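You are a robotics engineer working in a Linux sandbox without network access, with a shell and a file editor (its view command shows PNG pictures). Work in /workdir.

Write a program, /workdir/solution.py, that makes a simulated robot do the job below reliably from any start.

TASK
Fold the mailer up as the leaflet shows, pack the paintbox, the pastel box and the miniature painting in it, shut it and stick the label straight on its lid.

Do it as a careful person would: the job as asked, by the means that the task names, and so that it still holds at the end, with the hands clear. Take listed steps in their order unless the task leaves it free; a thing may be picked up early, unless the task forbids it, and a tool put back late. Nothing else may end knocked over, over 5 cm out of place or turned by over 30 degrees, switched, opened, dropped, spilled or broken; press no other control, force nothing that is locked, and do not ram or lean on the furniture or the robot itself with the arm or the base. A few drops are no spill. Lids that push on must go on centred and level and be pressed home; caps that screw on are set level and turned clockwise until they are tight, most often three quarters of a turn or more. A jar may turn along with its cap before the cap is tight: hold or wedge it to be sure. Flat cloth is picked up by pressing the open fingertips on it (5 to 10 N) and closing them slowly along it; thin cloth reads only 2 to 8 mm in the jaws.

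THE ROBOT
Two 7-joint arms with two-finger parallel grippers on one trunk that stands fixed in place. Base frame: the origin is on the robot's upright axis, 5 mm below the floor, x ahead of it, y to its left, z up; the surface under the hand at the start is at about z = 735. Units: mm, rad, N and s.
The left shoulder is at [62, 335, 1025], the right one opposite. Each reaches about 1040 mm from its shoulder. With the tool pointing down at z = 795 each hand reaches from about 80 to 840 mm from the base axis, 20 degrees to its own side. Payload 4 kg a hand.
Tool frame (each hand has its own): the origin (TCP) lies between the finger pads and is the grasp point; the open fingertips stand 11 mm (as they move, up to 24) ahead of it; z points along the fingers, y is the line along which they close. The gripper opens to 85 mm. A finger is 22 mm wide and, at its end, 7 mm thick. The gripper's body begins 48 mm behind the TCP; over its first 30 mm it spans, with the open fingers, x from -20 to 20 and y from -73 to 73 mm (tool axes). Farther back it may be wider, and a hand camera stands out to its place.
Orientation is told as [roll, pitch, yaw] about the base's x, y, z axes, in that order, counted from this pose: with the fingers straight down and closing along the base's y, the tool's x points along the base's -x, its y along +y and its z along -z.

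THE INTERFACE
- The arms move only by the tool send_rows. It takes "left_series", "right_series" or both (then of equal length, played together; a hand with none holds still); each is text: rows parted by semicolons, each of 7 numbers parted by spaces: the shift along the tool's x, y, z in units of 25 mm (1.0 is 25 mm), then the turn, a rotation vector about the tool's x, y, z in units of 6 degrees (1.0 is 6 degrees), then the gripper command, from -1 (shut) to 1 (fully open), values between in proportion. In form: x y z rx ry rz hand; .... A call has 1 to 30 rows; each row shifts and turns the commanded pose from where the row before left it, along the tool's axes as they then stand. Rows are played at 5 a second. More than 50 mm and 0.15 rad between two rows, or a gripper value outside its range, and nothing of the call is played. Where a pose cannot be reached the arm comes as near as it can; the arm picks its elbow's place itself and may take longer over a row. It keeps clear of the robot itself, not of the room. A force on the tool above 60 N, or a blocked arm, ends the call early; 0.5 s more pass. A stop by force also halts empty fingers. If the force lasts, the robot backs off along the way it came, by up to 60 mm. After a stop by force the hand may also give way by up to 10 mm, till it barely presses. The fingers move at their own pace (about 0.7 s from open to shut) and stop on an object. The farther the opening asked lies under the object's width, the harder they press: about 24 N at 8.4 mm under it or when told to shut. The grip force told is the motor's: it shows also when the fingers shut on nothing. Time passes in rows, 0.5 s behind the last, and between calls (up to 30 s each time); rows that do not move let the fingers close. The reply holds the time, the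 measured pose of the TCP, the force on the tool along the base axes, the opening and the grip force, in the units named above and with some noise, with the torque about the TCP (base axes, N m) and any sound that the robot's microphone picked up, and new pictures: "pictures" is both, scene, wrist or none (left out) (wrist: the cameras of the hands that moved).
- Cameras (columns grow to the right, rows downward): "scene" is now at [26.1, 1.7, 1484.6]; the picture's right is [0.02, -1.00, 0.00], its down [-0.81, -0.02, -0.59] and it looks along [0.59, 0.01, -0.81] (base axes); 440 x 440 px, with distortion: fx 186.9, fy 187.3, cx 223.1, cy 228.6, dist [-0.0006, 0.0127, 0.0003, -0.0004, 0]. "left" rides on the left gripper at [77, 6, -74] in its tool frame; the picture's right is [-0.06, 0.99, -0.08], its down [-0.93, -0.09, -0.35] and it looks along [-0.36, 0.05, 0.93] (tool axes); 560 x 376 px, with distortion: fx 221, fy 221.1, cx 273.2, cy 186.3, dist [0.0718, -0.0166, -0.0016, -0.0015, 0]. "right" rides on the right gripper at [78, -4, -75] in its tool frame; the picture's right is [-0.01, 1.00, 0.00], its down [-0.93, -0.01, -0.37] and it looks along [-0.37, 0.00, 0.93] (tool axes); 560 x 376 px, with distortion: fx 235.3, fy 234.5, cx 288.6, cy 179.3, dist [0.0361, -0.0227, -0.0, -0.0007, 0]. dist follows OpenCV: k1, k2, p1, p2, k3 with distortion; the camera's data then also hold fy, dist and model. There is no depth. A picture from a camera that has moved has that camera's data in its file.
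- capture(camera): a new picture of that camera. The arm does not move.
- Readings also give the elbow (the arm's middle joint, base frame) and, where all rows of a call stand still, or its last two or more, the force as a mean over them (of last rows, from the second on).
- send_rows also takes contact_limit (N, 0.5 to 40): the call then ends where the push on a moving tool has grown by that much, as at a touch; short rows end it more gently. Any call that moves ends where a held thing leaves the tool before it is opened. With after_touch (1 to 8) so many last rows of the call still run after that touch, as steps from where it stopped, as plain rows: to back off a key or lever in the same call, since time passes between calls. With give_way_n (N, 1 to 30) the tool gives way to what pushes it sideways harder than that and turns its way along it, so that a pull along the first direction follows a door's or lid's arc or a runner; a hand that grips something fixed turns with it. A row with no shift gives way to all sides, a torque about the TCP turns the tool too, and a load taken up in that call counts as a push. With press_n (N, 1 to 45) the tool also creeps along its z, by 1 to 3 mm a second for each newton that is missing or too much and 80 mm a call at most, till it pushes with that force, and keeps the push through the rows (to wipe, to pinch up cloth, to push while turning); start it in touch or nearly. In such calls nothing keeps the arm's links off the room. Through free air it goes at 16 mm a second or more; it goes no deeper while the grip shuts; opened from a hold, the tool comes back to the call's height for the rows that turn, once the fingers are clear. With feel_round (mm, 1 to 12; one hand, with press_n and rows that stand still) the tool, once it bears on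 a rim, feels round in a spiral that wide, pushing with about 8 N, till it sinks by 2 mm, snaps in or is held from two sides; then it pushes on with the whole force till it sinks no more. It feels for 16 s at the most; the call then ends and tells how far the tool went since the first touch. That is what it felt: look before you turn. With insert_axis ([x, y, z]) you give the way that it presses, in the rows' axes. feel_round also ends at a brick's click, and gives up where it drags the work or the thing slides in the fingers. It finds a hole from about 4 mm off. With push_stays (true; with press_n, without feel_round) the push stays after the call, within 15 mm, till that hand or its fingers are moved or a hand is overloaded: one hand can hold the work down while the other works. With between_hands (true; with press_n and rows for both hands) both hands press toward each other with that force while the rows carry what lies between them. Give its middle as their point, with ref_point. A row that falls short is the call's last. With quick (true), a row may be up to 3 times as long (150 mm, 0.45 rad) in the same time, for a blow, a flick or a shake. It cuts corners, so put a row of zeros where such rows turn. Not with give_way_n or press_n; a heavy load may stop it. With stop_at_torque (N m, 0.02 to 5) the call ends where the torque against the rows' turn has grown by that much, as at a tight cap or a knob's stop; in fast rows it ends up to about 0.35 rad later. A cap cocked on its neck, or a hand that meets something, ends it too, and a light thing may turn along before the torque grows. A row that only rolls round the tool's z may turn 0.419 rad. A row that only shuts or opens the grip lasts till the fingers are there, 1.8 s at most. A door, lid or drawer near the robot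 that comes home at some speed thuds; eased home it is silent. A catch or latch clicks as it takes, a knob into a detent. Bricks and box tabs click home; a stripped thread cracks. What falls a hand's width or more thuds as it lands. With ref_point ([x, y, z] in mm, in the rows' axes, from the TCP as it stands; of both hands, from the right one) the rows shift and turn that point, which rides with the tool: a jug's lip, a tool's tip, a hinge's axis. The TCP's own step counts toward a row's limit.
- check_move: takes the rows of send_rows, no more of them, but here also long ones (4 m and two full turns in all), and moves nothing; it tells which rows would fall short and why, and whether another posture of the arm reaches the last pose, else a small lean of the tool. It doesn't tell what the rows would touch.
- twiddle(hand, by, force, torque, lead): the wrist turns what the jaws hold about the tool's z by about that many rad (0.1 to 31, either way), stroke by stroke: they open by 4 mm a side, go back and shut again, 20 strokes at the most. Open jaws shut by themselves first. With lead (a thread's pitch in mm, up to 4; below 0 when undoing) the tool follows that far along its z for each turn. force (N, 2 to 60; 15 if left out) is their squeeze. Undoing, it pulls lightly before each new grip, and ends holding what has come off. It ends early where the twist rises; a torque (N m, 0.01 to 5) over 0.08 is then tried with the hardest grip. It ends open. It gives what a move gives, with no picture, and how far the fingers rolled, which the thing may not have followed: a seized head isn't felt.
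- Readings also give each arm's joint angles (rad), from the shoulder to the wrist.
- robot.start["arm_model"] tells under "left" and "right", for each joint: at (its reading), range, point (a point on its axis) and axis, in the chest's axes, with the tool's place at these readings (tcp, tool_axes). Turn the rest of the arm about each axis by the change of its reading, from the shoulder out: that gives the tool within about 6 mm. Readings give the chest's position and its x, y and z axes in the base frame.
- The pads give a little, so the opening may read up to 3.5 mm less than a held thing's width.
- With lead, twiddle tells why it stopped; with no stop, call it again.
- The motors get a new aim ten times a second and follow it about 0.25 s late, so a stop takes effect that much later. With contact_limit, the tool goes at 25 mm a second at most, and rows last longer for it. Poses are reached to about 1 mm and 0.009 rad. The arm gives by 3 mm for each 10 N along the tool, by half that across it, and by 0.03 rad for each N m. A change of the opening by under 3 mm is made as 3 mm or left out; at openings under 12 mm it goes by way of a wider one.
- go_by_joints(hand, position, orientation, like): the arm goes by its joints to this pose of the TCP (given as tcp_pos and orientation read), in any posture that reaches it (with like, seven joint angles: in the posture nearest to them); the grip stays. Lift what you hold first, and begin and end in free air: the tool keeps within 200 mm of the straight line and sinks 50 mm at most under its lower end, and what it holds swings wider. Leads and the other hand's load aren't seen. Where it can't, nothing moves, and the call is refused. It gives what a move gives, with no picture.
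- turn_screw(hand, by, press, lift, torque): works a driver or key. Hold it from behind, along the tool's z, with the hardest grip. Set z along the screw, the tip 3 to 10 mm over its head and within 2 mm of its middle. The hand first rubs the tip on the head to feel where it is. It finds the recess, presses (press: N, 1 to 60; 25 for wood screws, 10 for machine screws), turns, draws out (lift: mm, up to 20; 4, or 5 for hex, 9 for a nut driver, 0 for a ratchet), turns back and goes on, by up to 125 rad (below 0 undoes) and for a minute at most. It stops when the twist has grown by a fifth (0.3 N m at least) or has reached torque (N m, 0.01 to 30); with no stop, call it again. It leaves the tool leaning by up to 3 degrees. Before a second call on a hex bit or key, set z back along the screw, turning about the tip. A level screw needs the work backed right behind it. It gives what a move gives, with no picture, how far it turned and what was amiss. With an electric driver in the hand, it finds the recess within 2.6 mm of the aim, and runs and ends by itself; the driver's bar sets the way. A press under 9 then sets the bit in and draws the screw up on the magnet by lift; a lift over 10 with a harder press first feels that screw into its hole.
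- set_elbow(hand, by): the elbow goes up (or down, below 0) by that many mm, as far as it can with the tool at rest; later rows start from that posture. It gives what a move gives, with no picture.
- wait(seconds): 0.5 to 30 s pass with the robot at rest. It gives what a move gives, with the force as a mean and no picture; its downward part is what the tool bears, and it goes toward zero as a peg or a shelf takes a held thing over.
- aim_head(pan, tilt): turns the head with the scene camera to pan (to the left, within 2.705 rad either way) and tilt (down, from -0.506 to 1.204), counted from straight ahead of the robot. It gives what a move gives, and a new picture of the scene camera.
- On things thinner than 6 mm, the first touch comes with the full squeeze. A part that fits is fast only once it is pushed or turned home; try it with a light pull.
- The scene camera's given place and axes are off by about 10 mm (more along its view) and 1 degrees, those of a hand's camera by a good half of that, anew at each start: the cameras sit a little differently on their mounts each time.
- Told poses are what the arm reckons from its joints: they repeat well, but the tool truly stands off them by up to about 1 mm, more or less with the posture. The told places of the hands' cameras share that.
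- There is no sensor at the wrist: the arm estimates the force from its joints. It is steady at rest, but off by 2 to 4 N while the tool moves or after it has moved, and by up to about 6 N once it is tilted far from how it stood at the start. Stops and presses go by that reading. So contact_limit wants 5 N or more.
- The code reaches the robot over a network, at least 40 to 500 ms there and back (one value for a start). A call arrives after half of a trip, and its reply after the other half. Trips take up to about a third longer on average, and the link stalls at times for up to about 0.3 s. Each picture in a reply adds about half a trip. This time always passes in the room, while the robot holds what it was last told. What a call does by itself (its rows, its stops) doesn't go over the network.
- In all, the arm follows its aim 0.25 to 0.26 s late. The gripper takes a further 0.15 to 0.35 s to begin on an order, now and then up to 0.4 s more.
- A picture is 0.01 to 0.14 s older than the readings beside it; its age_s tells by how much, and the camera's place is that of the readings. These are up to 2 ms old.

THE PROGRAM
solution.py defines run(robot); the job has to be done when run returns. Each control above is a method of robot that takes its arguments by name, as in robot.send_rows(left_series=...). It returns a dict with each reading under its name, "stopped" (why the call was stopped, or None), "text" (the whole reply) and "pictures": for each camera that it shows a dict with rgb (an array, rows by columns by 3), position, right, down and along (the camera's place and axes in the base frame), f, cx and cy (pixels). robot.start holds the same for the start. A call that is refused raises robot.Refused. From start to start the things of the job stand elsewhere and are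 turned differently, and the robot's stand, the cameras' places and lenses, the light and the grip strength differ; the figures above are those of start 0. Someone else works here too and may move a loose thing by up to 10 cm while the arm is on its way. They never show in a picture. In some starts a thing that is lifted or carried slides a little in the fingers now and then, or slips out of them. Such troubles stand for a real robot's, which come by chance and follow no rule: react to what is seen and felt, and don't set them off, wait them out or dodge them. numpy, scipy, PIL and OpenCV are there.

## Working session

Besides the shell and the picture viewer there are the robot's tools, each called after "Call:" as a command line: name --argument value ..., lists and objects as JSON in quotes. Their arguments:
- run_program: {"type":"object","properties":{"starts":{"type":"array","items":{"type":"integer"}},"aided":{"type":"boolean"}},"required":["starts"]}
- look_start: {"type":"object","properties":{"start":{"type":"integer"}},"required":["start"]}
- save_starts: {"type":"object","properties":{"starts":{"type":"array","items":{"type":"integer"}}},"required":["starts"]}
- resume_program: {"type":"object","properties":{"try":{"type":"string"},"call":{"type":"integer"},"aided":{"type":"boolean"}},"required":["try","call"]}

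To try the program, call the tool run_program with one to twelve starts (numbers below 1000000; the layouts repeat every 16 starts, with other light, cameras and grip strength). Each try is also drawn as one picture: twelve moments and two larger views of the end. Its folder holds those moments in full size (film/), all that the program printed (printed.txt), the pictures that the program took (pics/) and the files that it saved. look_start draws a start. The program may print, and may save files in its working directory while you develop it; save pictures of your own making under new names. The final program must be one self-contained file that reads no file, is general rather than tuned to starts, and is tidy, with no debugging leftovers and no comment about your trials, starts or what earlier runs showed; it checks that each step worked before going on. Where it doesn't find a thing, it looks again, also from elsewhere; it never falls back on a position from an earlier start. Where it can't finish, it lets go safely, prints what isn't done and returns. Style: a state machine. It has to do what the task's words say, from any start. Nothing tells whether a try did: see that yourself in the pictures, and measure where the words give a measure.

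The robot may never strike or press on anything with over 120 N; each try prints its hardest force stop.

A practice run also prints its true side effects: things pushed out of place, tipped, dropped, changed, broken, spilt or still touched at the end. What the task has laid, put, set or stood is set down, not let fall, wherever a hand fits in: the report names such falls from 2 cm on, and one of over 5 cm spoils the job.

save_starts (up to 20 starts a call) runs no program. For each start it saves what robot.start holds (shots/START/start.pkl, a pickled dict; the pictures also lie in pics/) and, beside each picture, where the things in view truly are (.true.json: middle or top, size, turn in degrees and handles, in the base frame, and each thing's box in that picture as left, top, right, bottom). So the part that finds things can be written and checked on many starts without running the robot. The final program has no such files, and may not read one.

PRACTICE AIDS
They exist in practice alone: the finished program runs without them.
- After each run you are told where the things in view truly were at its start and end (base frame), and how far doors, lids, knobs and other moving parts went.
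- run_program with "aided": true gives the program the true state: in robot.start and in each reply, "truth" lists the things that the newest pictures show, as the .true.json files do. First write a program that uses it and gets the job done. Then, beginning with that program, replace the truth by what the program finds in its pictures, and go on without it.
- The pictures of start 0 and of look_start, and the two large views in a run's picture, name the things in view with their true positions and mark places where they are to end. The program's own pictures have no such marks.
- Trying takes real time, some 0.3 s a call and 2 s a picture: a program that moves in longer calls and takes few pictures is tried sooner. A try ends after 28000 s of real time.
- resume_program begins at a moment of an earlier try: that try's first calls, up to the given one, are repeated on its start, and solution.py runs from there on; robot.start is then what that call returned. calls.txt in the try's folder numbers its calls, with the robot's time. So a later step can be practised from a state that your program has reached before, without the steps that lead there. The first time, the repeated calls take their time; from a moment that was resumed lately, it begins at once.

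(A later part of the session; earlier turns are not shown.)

```bash
cd /workdir && ls dev runs && cat dev/lib1.py && cat dev/steps.py && cat dev/mk.sh
```

```text
dev:
cam.py
dry.py
fake.py
jt.py
kin.py
lg.sh
lib0.py
lib1.py
mk.sh
mont.py
steps.py

runs:
002_start13
003_start13
004_start13
005_start13
006_start13
007_start13
008_start13
009_start13
010_start13
011_start13
012_start13
013_start13
014_start13
015_start13
016_start13
017_start15
018_start15
019_start15
020_start15
021_start15
022_start15
023_start15
024_start15
025_start15
026_start15
027_start15
028_start15
029_start15
import numpy as np, cv2, pickle, json, time
from scipy.spatial.transform import Rotation as Rot
np.set_printoptions(precision=1,suppress=True,linewidth=200)
R0 = np.diag([-1., 1., -1.])
rad=np.radians
def sind(a): return np.sin(np.radians(a))
def cosd(a): return np.cos(np.radians(a))
def ori2R(o): return Rot.from_euler('xyz', o).as_matrix() @ R0
def R2ori(R): return Rot.from_matrix(R @ R0.T).as_euler('xyz')
def V(*a): return np.array(a,float)
def unit(v): v=np.asarray(v,float); return v/np.linalg.norm(v)
def rot(axis,deg): return Rot.from_rotvec(unit(axis)*np.radians(deg)).as_matrix()
X,Y,Z=np.eye(3)
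def frame(z, x):
    z=unit(z); x=np.asarray(x,float); x=unit(x-z*(x@z)); return np.column_stack([x,np.cross(z,x),z])
def tipz(g): return np.sqrt(57.5**2-(g/2-5.7)**2)-33.2
LOG=open('log.txt','w'); DATA=open('data.txt','w')
def log(*a): print(*a,file=LOG,flush=True)
ARM={'left': {'at': [-0.49096, 0.66392, -0.98245, 1.4029, 0.55117, 1.36397, 2.63876], 'range': [[-3.05433, 3.05433], [-2.19911, 2.19911], [-3.05433, 3.05433], [0.03491, 2.53073], [-3.05433, 3.05433], [-2.04204, 2.04204], [-3.05433, 3.05433]], 'point': [[60.0, 330.0, -128.4], [57.5, 334.7, 0.0], [168.8, 401.5, 165.7], [281.1, 457.5, 334.6], [457.8, 354.1, 295.1], [548.6, 304.0, 273.3], [548.5, 303.9, 105.8]], 'axis': [[0.0, 0.0, -1.0], [-0.4714, 0.8819, 0.0], [0.5435, 0.2905, 0.7875], [0.3161, 0.7983, -0.5126], [0.8575, -0.4716, -0.2056], [0.4818, 0.8763, -0.0002], [-0.0002, -0.0001, -1.0]], 'slides': [False, False, False, False, False, False, False], 'tcp': [548.4, 303.9, -36.2], 'tool_axes': [[-1.0, -0.0001, 0.0002], [-0.0001, 1.0, -0.0001], [-0.0002, -0.0001, -1.0]]}, 'right': {'at': [0.3913, 0.41661, -0.31206, 1.26885, 0.12514, 1.47463, 2.45114], 'range': [[-3.05433, 3.05433], [-2.19911, 2.19911], [-3.05433, 3.05433], [0.03491, 2.53073], [-3.05433, 3.05433], [-2.04204, 2.04204], [-3.05433, 3.05433]], 'point': [[60.0, -330.0, -128.4], [62.1, -335.0, 0.0], [143.2, -308.4, 192.4], [217.9, -271.0, 385.6], [373.9, -134.0, 366.4], [455.1, -66.7, 356.2], [455.0, -66.6, 188.8]], 'axis': [[0.0, 0.0, 1.0], [-0.3815, 0.9244, 0.0], [-0.3741, -0.1544, -0.9145], [-0.6225, 0.7727, 0.1242], [-0.7676, -0.6338, 0.0958], [-0.6367, 0.7711, -0.0001], [-0.0002, 0.0, 1.0]], 'slides': [False, False, False, False, False, False, False], 'tcp': [455.1, -66.6, 46.7], 'tool_axes': [[-1.0, 0.0002, -0.0002], [0.0002, 1.0, 0.0], [0.0002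, 0.0, -1.0]]}}
class Bot:
    """poses in the work frame (s.o, s.W); pose=(tcp,R,g)"""
    def __init__(s, robot):
        s.r=robot; s.last=robot.start; s.o=np.zeros(3); s.W=np.eye(3); s.cmd={}; s.th={}; s.ncall=0; s.all=False
        if STATE: s.last=STATE['last']
        for h in ('left','right'): s.cmd[h]=(np.array(s.last[h+'_tcp_pos'],float), ori2R(s.last[h+'_orientation']), min(85,s.last[h+'_opening']))
        if STATE: s.o=np.array(STATE['o']); s.W=np.array(STATE['W']); s.ncall=STATE['n']; s.cmd={h:(np.array(c[0]),np.array(c[1]),c[2]) for h,c in STATE['cmd'].items()}
        s.note(robot.start)
    def note(s,r):
        s.new={t['name']:t for t in r.get('truth',[])}; s.th.update(s.new)
    def truthframe(s):
        m=s.th['mailer']; s.o=V(m['centre'][0],m['centre'][1],s.o[2] or m['foot_top_z'][0]); s.W=rot(Z,m['yaw'])
    def at(s,h): p,R,g=s.cmd[h]; return s.W.T@(p-s.o), s.W.T@R, g
    def meas(s,h): return s.W.T@(np.array(s.last[h+'_tcp_pos'])-s.o), s.W.T@ori2R(s.last[h+'_orientation'])
    def tip(s,h): p,R=s.meas(h); return p+R[:,2]*tipz(s.last[h+'_opening'])
    def force(s,h): return s.W.T@np.array(s.last.get(h+'_mean force',s.last[h+'_force']))
    def save(s): print(json.dumps(dict(n=s.ncall,o=s.o.tolist(),W=s.W.tolist(),cmd={h:[c[0].tolist(),c[1].tolist(),float(c[2])] for h,c in s.cmd.items()},last={k:v for k,v in s.last.items() if k.startswith(('left_','right_')) or k=='t'})),file=DATA,flush=True)
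    def go(s,*a,**k):
        r=s.go_(*a,**k); s.save(); return r
    def go_(s,left=None,right=None,step=45,rstep=0.14,settle=0,**kw):
        ways={h:(w if isinstance(w,list) else [w]) for h,w in (('left',left),('right',right)) if w is not None}
        K=max(len(w) for w in ways.values()); seq={h:[s.cmd[h]] for h in ways}
        for k in range(K):
            tg={}
            for h,w in ways.items():
                p,R,g=w[min(k,len(w)-1)]; a=seq[h][-1]
                tg[h]=(a[0] if p is None else s.o+s.W@np.asarray(p,float), a[1] if R is None else s.W@R, a[2] if g is None else g)
            rv={h:Rot.from_matrix(seq[h][-1][1].T@tg[h][1]).as_rotvec() for h in ways}
            n=int(max(max(1,np.ceil(np.linalg.norm(tg[h][0]-seq[h][-1][0])/step),np.ceil(np.linalg.norm(rv[h])/rstep)) for h in ways))
            for h in ways:
                a=seq[h][-1]
                for i in range(1,n+1): seq[h].append((a[0]+(tg[h][0]-a[0])*i/n, a[1]@Rot.from_rotvec(rv[h]*i/n).as_matrix(), a[2]+(tg[h][2]-a[2])*i/n))
        for h in ways: seq[h]+= [seq[h][-1]]*settle
        N=len(next(iter(seq.values())))-1
        for k in range(0,N,30):
            arg={}
            for h in ways:
                q=seq[h][k:k+31]
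                arg[h+'_series']=';'.join(' '.join('%.6f'%v for v in (*(a[1].T@(b[0]-a[0])/25),*(Rot.from_matrix(a[1].T@b[1]).as_rotvec()/rad(6)),np.clip(b[2]/42.5-1,-1,1))) for a,b in zip(q,q[1:]))
            s.last=s.r.send_rows(**arg,**kw); s.note(s.last); s.ncall+=1
            for h in ways: s.cmd[h]=seq[h][min(k+30,N)]
            extra=[l for l in s.last['text'].split('\n') if not l.startswith(('t:','left_','right_','chest','head')) and 'joints allow' not in l]
            extra=[e for e in extra if 'as much as was asked' not in e and 'stops so far' not in e]
            if extra: log('   #',s.ncall,extra)
            if s.last['stopped']:
                for h in ways:
                    m=np.array(s.last[h+'_tcp_pos']); q=seq[h][k:k+31]; best=None
                    for a,b in zip(q,q[1:]):
                        d=b[0]-a[0]; t=np.clip((m-a[0])@d/max(d@d,1e-9),0,1); c=a[0]+t*d; e=np.linalg.norm(c-m)
                        if best is None or e<best[0]: best=(e,c,a[1]@Rot.from_rotvec(Rot.from_matrix(a[1].T@b[1]).as_rotvec()*t).as_matrix(),b[2])
                    s.cmd[h]=best[1:] if 'lies on the row' in s.last['stopped'] else (m,ori2R(s.last[h+'_orientation']),best[3])
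                return False
            for h in ways:
                if h+' hand out of reach' in s.last['text']:
                    s.cmd[h]=(np.array(s.last[h+'_tcp_pos']),ori2R(s.last[h+'_orientation']),s.cmd[h][2]); s.save(); raise SystemExit
        return True
    def comp(s,h):
        m=ARM[h]; R=np.eye(3); t=np.zeros(3); P=[];A=[]
        for p,a,d in zip(np.array(m['point']),np.array(m['axis']),np.array(s.last[h+'_joint angles'])-m['at']):
            P.append(R@p+t); A.append(R@a); S=Rot.from_rotvec(a*d).as_matrix(); t=t+R@(p-S@p); R=R@S
        J=np.cross(A,R@m['tcp']+t-np.array(P)).T; Q=s.cmd[h][1]
        return s.W.T@(J@np.diag([1/1.1e6]*4+[1/5.7e5]*3)@J.T+Q@np.diag([.17,.17,.3])@Q.T)@s.W
    def do(s,h,w,**kw): return s.go(**{h:w},**kw)
    def by(s,h,d,g=None,**kw): return s.do(h,(s.at(h)[0]+d,None,g),**kw)
    def snap(s,cam):
        r=s.r.capture(camera=cam); s.note(r); s.ncall+=1; s.save(); return r['pictures'][cam]
    def show(s,tag,h=None,cam=None):
        if cam: s.snap(cam)
        t='%s #%d t%.0f'%(tag,s.ncall,s.last['t'])
        for k in ([h] if h else ['left','right']): t+=' %s tip%s err%s F%s g%.1f'%(k[0],s.tip(k),s.meas(k)[0]-s.at(k)[0],s.force(k),s.last[k+'_opening'])
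        if cam:
            t+='\n     '+' '.join('%s=%.1f'%(''.join(w[0] for w in n.split()[1:]).upper(),v['now']) for n,v in sorted(s.new.items()) if 'now' in v and (abs(v['now'])>0.6 or s.all))
            if 'mailer' in s.new: m=s.new['mailer']; t+=' | %s %d %d'%((s.W.T@(m['centre']-s.o)).round().astype(int),m['yaw'],m['tilt'])
        log(t)
def T(tip,R,g,off=(0,0,0)):
    """pose with the fingertip point (plus tool-frame offset) at tip"""
    return (np.asarray(tip,float)-R@(V(0,0,tipz(g))+off),R,g)
def wait(b,t):
    while t>0: b.last=b.r.wait(seconds=min(t,30)); t-=30; b.ncall+=1; b.save()
HAND={1:'right',-1:'left'}
def low(pose):
    p,R,g=pose
    return min((p+R@V(x,y,tipz(g)))[2] for x in (-11,11) for y in (-g/2-5.5,g/2+5.5))
def lift(pose,z): return (pose[0]+Z*z,pose[1],pose[2])
def onto(pose,z): return lift(pose,z-low(pose))
def shift(pose,d): return (pose[0]+d,pose[1],pose[2])
def walk(E,n,t,g,roll,pre=4,yaw=9,L=110,pitch=45):
    """E edge point of finger A; n inward; t from B to A"""
    Rb=frame(-Z,n); sg=np.sign(Rb[:,1]@t); w=g/2+2.7
    def RR(y,r,p): return rot(np.cross(n,Z),p)@rot(np.cross(t,n),y)@rot(np.cross(t,Z),r)@Rb
    def P(off,along,y,r,p,z,pre):
        q=T(E+t*along,RR(y,r,p),g,off); h=z-low(q)
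        return shift(q,Z*h+n*(pre+max(h-2,0)**2/2/L))
    A=V(11,w*sg,-2); B=V(11,-w*sg,-2-2*w*np.tan(rad(roll))); d=-2*w/cosd(roll)
    return dict(hover=P(A,0,yaw,-1,-2,40,-10),near=[P(A,0,yaw,-1,-2,6,-8)],
      push=[P(A,0,yaw,-1,-2,-0.2,-5),P(A,0,yaw,-1,-2,-0.2,pre)],
      roll=[P(A,0,yaw,roll*k/3,0,0.8,pre) for k in (1,2,3)],
      swap=[P(A,0,0,roll,0,0.8,pre),P(B,d,-yaw,roll,0,0.8,pre)],
      under=[P(B,d,-yaw,roll/2,2,0.8,pre),P(B,d,-yaw,0,6,0.8,pre),P(B,d,0,0,18,0.8,pre),P(B,d,0,0,32,0.8,pre),P(B,d,0,0,pitch,0.8,pre+2)])
def pinpose(s,xy,g,lean,roll,z):
    R=rot(X,-roll)@rot(Y,s*lean)@frame(-Z,-s*X)
    return onto(T(V(*xy,0),R,g,V(-11,0,0)),z)
def level(b,s,xy):
    R=frame(-Z,-s*X); h=HAND[s]
    b.do(h,[T(V(*xy,60),R,0),T(V(*xy,8),R,0)])
    b.do(h,T(V(*xy,-8),R,0),step=2,contact_limit=5); b.o[2]+=b.tip(h)[2]; log('origin',b.o,b.th['mailer']['yaw'])
    b.do(h,T(V(*xy,50),R,0))
def dowalk(b,h,w,cam=None):
    b.do(h,[w['hover']]+w['near'])
    for k in ('push','roll','swap','under'):
        b.do(h,w[k],step=4,rstep=0.07,settle=1); b.show(k,h,cam)
def pinY(s,xy,lean,rock,z,cam=1):
    """closed finger, stiff along y; rock>0 leans to +y"""
    R=rot(X,-rock)@rot(Y,s*lean)@frame(-Z,cam*Y)
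    return onto(T(V(*xy,0),R,0),z)
def pin(b,h,pose,F=30,lat=(0,0),hov=50):
    b.do(h,[lift(pose,hov),lift(pose,6)])
    d=b.comp(h)@V(*lat,-F)
    b.do(h,[pose,shift(pose,d)],step=4,settle=2); return d
def touch(p,n,R,g,gap=0):
    """fingertip centre over p, its most advanced corner on the plane through p; n = push direction"""
    adv=max((R@V(x,y,0))@n for x in (-11,11) for y in (-g/2-5.5,g/2+5.5))
    return T(p-n*(adv+gap),R,g)
def frontpt(a,r,x): return V(x,-57.5-r*cosd(a)-1.5*sind(a),1.5+r*sind(a)-1.5*cosd(a))
def backpt(a,r,x): return frontpt(a,r,x)*V(1,-1,1)
def front1(b,s,x):
    R=rot(X,45)@frame(-Z,Y)
    def F(a): return T(frontpt(a,69.6,x),R,44,V(11,0,-14)) if a<=45 else T(frontpt(a,55.6,x),R,44,V(11,0,0))
    b.do(HAND[s],[F(a) for a in (28,36,45,55,66)],step=6,settle=1); b.show('f66',None,HAND[s])
    b.do(HAND[s],[F(45),F(30),shift(F(30),V(0,-25,-5)),shift(F(30),V(0,-30,40))],step=12); b.show('frel',None,HAND[s])
def backpose(s,a,u=0):
    pitch=np.interp(a,[8,90,130],[45,45,25]); yaw=np.interp(a,[25,70],[0,12])
    R=rot(X,-np.interp(a,[100,130],[0,10]))@rot(Z,s*yaw)@rot(Y,s*pitch)@frame(-Z,-s*X)
    x=np.interp(a,[8,20,70,130],[80,74,66,55])*(1-u); r=np.interp(a,[8,30],[205,203])*(1-u)+62*u; n=V(0,-sind(a),cosd(a))
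    g=np.interp(a,[8,25],[14,0])
    c=np.array([R@V(i,j,-k) for i in (-11,11) for j in (-6-g/2,6+g/2) for k in range(36)])
    adv=(c[x+s*c[:,0]<83]@n).max()
    return T(backpt(a,r,s*x)-n*adv,R,g)
def frontpose(s,a):
    R=rot(X,np.interp(a,[30,90,150],[28,20,12]))@rot(Y,s*12)@frame(-Z,-s*X)
    r=np.interp(a,[30,60,110,150],[66,58,52,62]); n=V(0,sind(a),cosd(a)); d=V(0,-cosd(a),sind(a))
    c=np.array([R@V(i,j*(6 if k<5 else 13),-k) for i in (-11,11) for j in (-1,1) for k in range(36)])
    c=c-d*(c@d).min()*(a<90)*np.interp(a,[60,90],[1,0])*0
    adv=(c[r+c@d<69.6]@n).max()
    return T(frontpt(a,r,s*26)-n*adv,R,0)
def bear(b,h,pose,n=7,fmax=30):
    b.do(h,pose,step=5)
    for i in range(n):
        e=pose[0]-b.meas(h)[0]; d=b.at(h)[0]+0.7*e-pose[0]; f=np.linalg.norm(np.linalg.solve(b.comp(h),d))
        b.do(h,shift(pose,d*min(1,fmax/f)),step=4,settle=3); log('   bear',e,round(f))
def stage1(b,s):
    M,P=HAND[s],HAND[-s]
    p=(-s*50,49)
    d=pin(b,P,pinY(-s,p,30,6,3),34)
    w=walk(V(s*25,-127.1,0),Y,s*X,44,16)
    b.do(M,lift(w['hover'],30))
    dowalk(b,M,w)
    b.do(P,[shift(pinY(-s,p,30,r,3),d) for r in (0,-9)],rstep=0.07)
    front1(b,s,0)
    b.by(P,V(0,0,50),step=15)
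    b.snap(M); b.truthframe()
    pin(b,P,pinpose(-s,(-s*10,-12),0,30,-10,3),36)
def sidept(s,x0,a,r,y): return V(s*(x0+r*cosd(a)+1.5*sind(a)),y,1.5+r*sind(a)-1.5*cosd(a))
def about(pose,c,R): return (c+R@(pose[0]-c),R@pose[1],pose[2])
def winggrip(s,a,l,w,g,r=28,y=192):
    q=T(V(s*(87+r),y,1.5),frame(-s*X,Y),g)
    q=about(q,V(s*87,0,1.5),rot(Y,-s*w)); q=about(q,V(0,127.7,1.5),rot(X,l)); return about(q,V(0,57.5,1.5),rot(X,a))

def back(b,s):
    M,P=HAND[s],HAND[-s]
    w=walk(V(s*83,275,0),-s*X,Y,14,30,yaw=14,pre=3.5,L=300)
    b.do(M,[lift(b.at(M),60),shift(w['hover'],V(s*110,-300,80)),shift(w['hover'],V(s*60,-60,60))])
    dowalk(b,M,w,M)
    b.do(M,[backpose(s,a) for a in range(10,41,3)],step=15,settle=1); b.show('b40',M,P)
    b.do(M,[backpose(s,a) for a in range(45,101,5)],step=25,settle=1); b.show('b100',M,P)
    b.do(M,[backpose(s,a) for a in range(94,43,-10)],step=40); b.show('b50',M,P)
    b.do(P,[lift(b.at(P),40)],step=10)
    pin(b,P,onto(T(V(-s*164,0,0),rot(Y,-s*40)@frame(-Z,Y),0),3),45,(0,1)); b.show('pin',P,P)
    b.do(M,[backpose(s,a) for a in range(50,131,8)],step=30,settle=1); b.show('b130',M,P)
    b.do(M,[backpose(s,130,1),backpose(s,138,1)],step=15)
    bear(b,M,backpose(s,149,1)); b.show('b149',M,P)
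    b.do(M,[backpose(s,135,1),backpose(s,128,1),backpose(s,128)]+[backpose(s,a) for a in range(120,69,-10)],step=30); b.show('rel',M,P)
#!/bin/bash
# mk.sh [try call] < body
cd /workdir
if [ -n "$1" ]; then echo "STATE=$(grep -h "^{\"n\": $2," runs/$1_*/data.txt | tail -1)" > /tmp/st.py; else echo "STATE=None" > /tmp/st.py; fi
cat /tmp/st.py dev/lib1.py dev/steps.py - > solution.py; python3 -c "import ast;ast.parse(open('solution.py').read())"
```

```bash
cd /workdir && cat dev/fake.py dev/dry.py dev/kin.py dev/cam.py dev/lg.sh dev/mont.py
```

```text
import sys,json,pickle,numpy as np
sys.path.insert(0,'/workdir/dev')
from kin import *
R0=np.diag([-1.,1,-1])
WT=np.ones(7); NULL=0.0; LIM=0.0
def ik(m,chest,q,p,R,it=12):
    lo,hi=np.array(m['range']).T; q=np.array(q,float)
    for i in range(it):
        c,Q,P,A=fk(m,q,chest)
        e=np.r_[(p-c)/1000,0.3*Rot.from_matrix(R@Q.T).as_rotvec()]
        if np.abs(e).max()<2e-5: break
        J=np.vstack([np.cross(A,c-P).T/1000,0.3*A.T]); w=WT.copy()
        for k in range(3):
            dq=w*(J.T@np.linalg.solve((J*w)@J.T+1e-4*np.eye(6),e))
            bad=((q+dq>hi)|(q+dq<lo))&(w>0)&((q>=hi-1e-6)|(q<=lo+1e-6))
            if not bad.any(): break
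            w[bad]=0
        q=np.clip(q+dq,lo,hi)
    c,Q,P,A=fk(m,q,chest)
    return q,np.linalg.norm(p-c),np.linalg.norm(Rot.from_matrix(R@Q.T).as_rotvec())
class Fake:
    class Refused(Exception): pass
    def __init__(s,n):
        s.start=pickle.load(open(f'/workdir/shots/{n}/start.pkl','rb')); s.m=s.start['arm_model']; s.ch=s.start['chest position']
        s.truth=json.load(open(f'/workdir/shots/{n}/pics/000_scene.true.json'))['things']; s.start['truth']=s.truth
        s.q={h:np.array(s.start[h+'_joint angles']) for h in s.m}; s.t=0; s.hist=[]; s.rows=[]
        s.c={h:[np.array(s.start[h+'_tcp_pos']),Rot.from_euler('xyz',s.start[h+'_orientation']).as_matrix()@R0,85] for h in s.m}
    def reply(s,text=''):
        r=dict(t=s.t,text=text,stopped=None)
        for h in s.m: r.update({h+'_tcp_pos':s.c[h][0].tolist(),h+'_orientation':Rot.from_matrix(s.c[h][1]@R0).as_euler('xyz').tolist(),h+'_force':[0,0,0],h+'_wrist_torque':[0,0,0],h+'_opening':s.c[h][2],h+'_joint angles':s.q[h].tolist()})
        s.hist.append(r); return r
    def send_rows(s,left_series=None,right_series=None,**kw):
        ser={h:np.array([r.split() for r in v.split(';')],float) for h,v in (('left',left_series),('right',right_series)) if v}
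        for i in range(len(next(iter(ser.values())))):
            s.t+=0.2; text=''
            for h,v in ser.items():
                p,R,g=s.c[h]; r=v[i]; s.c[h]=[p+R@r[:3]*25,R@Rot.from_rotvec(r[3:6]*np.radians(6)).as_matrix(),(r[6]+1)*42.5]
                s.q[h],e,a=ik(s.m[h],s.ch,s.q[h],*s.c[h][:2])
                if e>3 or a>0.03:
                    text=f'{h} hand out of reach row {i} {e:.0f} {a:.2f} {s.q[h].round(2)}'; s.c[h][:2]=fk(s.m[h],s.q[h],s.ch)[:2]; s.c[h][1]=Rot.from_matrix(s.c[h][1]).as_matrix()
            s.rows.append((len(s.hist)+1,{h:(*s.c[h],s.q[h]) for h in s.m}))
            if text: return s.reply(text)
        s.t+=0.8; return s.reply()
    def capture(s,camera):
        s.hist.append(s.hist[-1] if s.hist else s.start); return dict(truth=s.truth,pictures={camera:None})
    def wait(s,seconds): s.t+=seconds; return s.reply()
import sys,os; sys.path.insert(0,'/workdir/dev')
from fake import *
src=open('/workdir/solution.py').read(); os.chdir('/tmp')
f=Fake(int(sys.argv[1]) if len(sys.argv)>1 else 15); ns={}; exec(src,ns); S=ns['STATE']
if S:
    for h in f.m: f.q[h]=np.array(S['last'][h+'_joint angles']); f.c[h]=[np.array(S['cmd'][h][0]),np.array(S['cmd'][h][1]),S['cmd'][h][2]]
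    f.truth[0]['centre']=S['o']; f.truth[0]['yaw']=np.degrees(np.arctan2(S['W'][1][0],S['W'][0][0]))
try: ns['run'](f)
except SystemExit: pass
np.set_printoptions(precision=2)
print(''.join(l for l in open('/tmp/log.txt') if 'reach' in l),'t',f.t)
for h in f.m: q=np.array([r[1][h][3] for r in f.rows]); print(h,'min',q.min(0),'max',q.max(0))
def cloud(p,R,g):
    tz=ns['tipz'](g); w=g/2; B=[]
    for s in (-1,1): B+=[(-11,11,s*w,s*(w+6),tz-37,tz),(-11,11,s*w,s*(w+13),tz-39,tz-5),(-14,14,s*w,s*(w+30),tz-52,tz-44),(-18,18,s*20,s*(46+.66*w),(tz-48-65)/2-4,(tz-48-65)/2+4)]
    B+=[(-20,20,-62-.3*w,62+.3*w,-85,-60),(-20,20,-30,30,-85,-50),(-56,38,-38,38,-122,-83),(70,98,-20,20,-120,-85),(0,75,-45,45,-175,-135),(-40,40,-40,40,-260,-122),(-50,50,-50,50,-360,-260)]
    P=np.vstack([np.stack(np.meshgrid(*[np.linspace(b[i],b[i+1],int(abs(b[i+1]-b[i])/12)+2) for i in (0,2,4)]),-1).reshape(-1,3) for b in B])
    return p+P@R.T,P
from scipy.spatial import cKDTree
n0=S['n'] if S else 0; z0=S['o'][2] if S else f.truth[0]['foot_top_z'][0]; hh=[];zz=[]
for n,r in f.rows[::2]:
    (a,pa),(b,pb)=cloud(*r['left'][:3]),cloud(*r['right'][:3]); hh.append((round(cKDTree(a).query(b)[0].min()),n+n0)); zz.append((round(min(a[pa[:,2]<-20,2].min(),b[pb[:,2]<-20,2].min())-z0),n+n0))
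print('hand-hand',min(hh),'body-table',min(zz))
import numpy as np, pickle
from scipy.spatial.transform import Rotation as Rot
def fk(m,q,chest):
    R=np.eye(3); t=np.array(chest,float); P=[];A=[]
    for p,a,d in zip(np.array(m['point']),np.array(m['axis']),np.array(q)-m['at']):
        P.append(R@p+t); A.append(R@a); S=Rot.from_rotvec(a*d).as_matrix(); t=t+R@(p-S@p); R=R@S
    return R@m['tcp']+t, R@np.array(m['tool_axes']).T, np.array(P), np.array(A)
import numpy as np, cv2, json
def load(path):
    d=json.load(open(path[:-4]+'.json')); d['rgb']=cv2.imread(path)[:,:,::-1].copy()
    for k in ('position','right','down','along','dist'): d[k]=np.array(d[k],float)
    return d
def project(c,P):
    d=np.asarray(P,float)-c['position']; z=d@c['along']; x=(d@c['right'])/z; y=(d@c['down'])/z
    k1,k2,p1,p2,k3=c['dist']; r=x*x+y*y; g=1+k1*r+k2*r*r+k3*r**3
    u=c['f']*(x*g+2*p1*x*y+p2*(r+2*x*x))+c['cx']; v=c['fy']*(y*g+p1*(r+2*y*y)+2*p2*x*y)+c['cy']
    bad=(z<=1)|(r>3.2)
    return np.stack([np.where(bad,-999,u),np.where(bad,-999,v)],-1)
def rect(c,o,ex,ey,xr,yr,s):
    X,Y=np.meshgrid(np.arange(xr[0],xr[1],1/s),np.arange(yr[1],yr[0],-1/s))
    uv=project(c,np.array(o)+X[...,None]*np.array(ex)+Y[...,None]*np.array(ey)).astype(np.float32)
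    return cv2.remap(c['rgb'],uv[...,0],uv[...,1],cv2.INTER_CUBIC)
#!/bin/bash
cd /workdir; for d in $(ls -d runs/*|tail -${1:-1}); do echo $d; cat $d/log.txt | sed -z 's/\n     / /g' | sed 's/  */ /g; s/\[ /[/g' | cut -c1-${2:-330}; done
import sys,cv2,numpy as np
# mont.py out scale cols [-r] files
out,sc,cols=sys.argv[1],float(sys.argv[2]),int(sys.argv[3]); fs=sys.argv[4:]
rot='-r' in fs; fs=[f for f in fs if f!='-r']
ims=[]
for f in fs:
    im=cv2.imread(f)
    if 'scene' in f or 'film' in f: im=im[60:436] if im.shape[0]==440 else im
    elif rot: im=im[::-1,::-1]
    im=cv2.resize(im,None,fx=sc,fy=sc,interpolation=cv2.INTER_CUBIC if sc>1 else cv2.INTER_AREA)
    cv2.putText(im,f.split('/')[-1][:-4],(4,16),0,0.5,(0,255,255),1); ims.append(im)
H=max(i.shape[0] for i in ims);W=max(i.shape[1] for i in ims)
rows=(len(ims)+cols-1)//cols
g=np.zeros((rows*H,cols*W,3),np.uint8)
for k,i in enumerate(ims): g[k//cols*H:k//cols*H+i.shape[0],k%cols*W:k%cols*W+i.shape[1]]=i
cv2.imwrite(out,g)
```

```bash
cd /workdir && ls runs/029_start15 runs/029_start15/pics | head -60; ls pics; dev/lg.sh; cat runs/029_start15/calls.txt | tail -5
```

```text
runs/029_start15:
calls.txt
data.txt
film
film.png
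log.txt
pics
printed.txt
solution.py

runs/029_start15/pics:
041_right.json
041_right.png
044_right.json
044_right.png
046_right.json
046_right.png
049_right.json
049_right.png
051_left.json
051_left.png
054_left.json
054_left.png
056_left.json
056_left.png
061_left.json
061_left.png
064_left.json
064_left.png
076_left.json
076_left.png
079_left.json
079_left.png
a.png
all_scene.png
b.png
c.png
d.png
runs/029_start15
push #30 t66 r tip[95.6 268.8 0.9] err[2.9 0.5 0.5] F[3.4 -1.2 2. ] g13.3 FW=28.9 | [0 0 2] -88 0
roll #32 t69 r tip[94.6 271.1 5.6] err[2.8 0.8 -1.4] F[2.7 2.4 0.3] g13.7 BW=1.8 FW=28.9 L=1.8 | [0 0 2] -88 0
swap #34 t72 r tip[96.3 264.4 6.2] err[2.6 -0. -0.9] F[1.5 1.9 0.3] g13.3 BW=1.6 FW=28.9 L=1.7 | [0 0 2] -88 0
under #36 t77 r tip[75.1 262.5 8.2] err[0.1 0.3 -0.4] F[1. 0.1 -0.4] g13.7 BW=5.1 FW=28.8 L=3.6 | [-1 0 2] -87 0
b40 #38 t81 r tip[72.8 230.2 112.1] err[2. 0.8 -0.4] F[3.3 0.8 -3.7] g0.0 BW=31.1 FW=28.8 L=10.9 TF=1.1 | [-1 0 2] -87 0
b100 #40 t85 r tip[62.2 30. 202.3] err[1.7 0.1 -0.4] F[-0. 2. -0.1] g0.0 BW=94.6 FW=28.8 L=9.5 TF=1.4 | [-1 0 2] -87 0
b50 #42 t87 r tip[70.6 220.7 123.7] err[0.4 0.1 -1. ] F[0.8 -0.3 0.4] g0.0 BW=42.3 FW=28.8 L=0.9 TF=1.4 | [-1 0 2] -87 0
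pin #46 t95 l tip[-165. -0.9 5. ] err[0.9 0.3 17.1] F[-0.1 -2.9 39.9] g0.0 L=0.7 TF=1.4 | [-4 -5 2] -87 0
b130 #48 t100 r tip[56.6 -67. 161.6] err[1.8 0.1 -0.3] F[-0.1 1.7 0.9] g0.0 LBE=-1.2 L=7.2 TF=1.4 | [-3 -5 2] -87 0
 bear [-1.2 -3.6 -4.6] 6
 bear [-1.3 -1.5 -1.9] 9
 bear [-1.1 -0.4 -0.6] 11
 bear [-1.3 0.2 0.2] 11
 bear [-0.8 0.3 0.5] 12
 bear [-0.9 0.4 0.8] 12
 bear [0.8 0.5 0.8] 10
b149 #58 t115 r tip[-0.9 7.9 39. ] err[3.1 2.4 3. ] F[3.2 5.1 4.6] g0.0 BW=145.6 FW=28.6 LBE=-22.0 L=1.0 RBE=-22.0 | [-4 -5 2] -87 0
rel #60 t120 r tip[66.9 140.3 186.7] err[1. -0.3 -0.6] F[-0.4 -1.2 0.1] g0.0 BW=85.5 LBE=-8.4 L=1.4 TF=1.1 | [-4 -5 2] -87 0
56 113.8 s send_rows
57 115.3 s send_rows
58 115.5 s capture
59 120.2 s send_rows
60 120.4 s capture
```

View /workdir/start0/pics/000_scene.png

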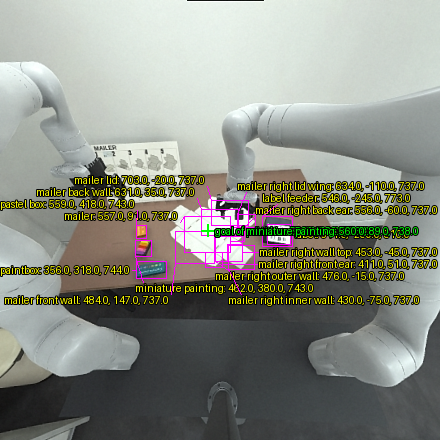

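```bash
cd /workdir && ls runs/029_start15/film; python3 dev/mont.py pics/b.png 1.3 2 runs/029_start15/pics/076_left.png runs/029_start15/pics/079_left.png
```

```text
00_0s.png
01_11s.png
02_17s.png
03_29s.png
04_42s.png
05_54s.png
06_62s.png
07_77s.png
08_93s.png
09_106s.png
10_112s.png
11_121s.png
```

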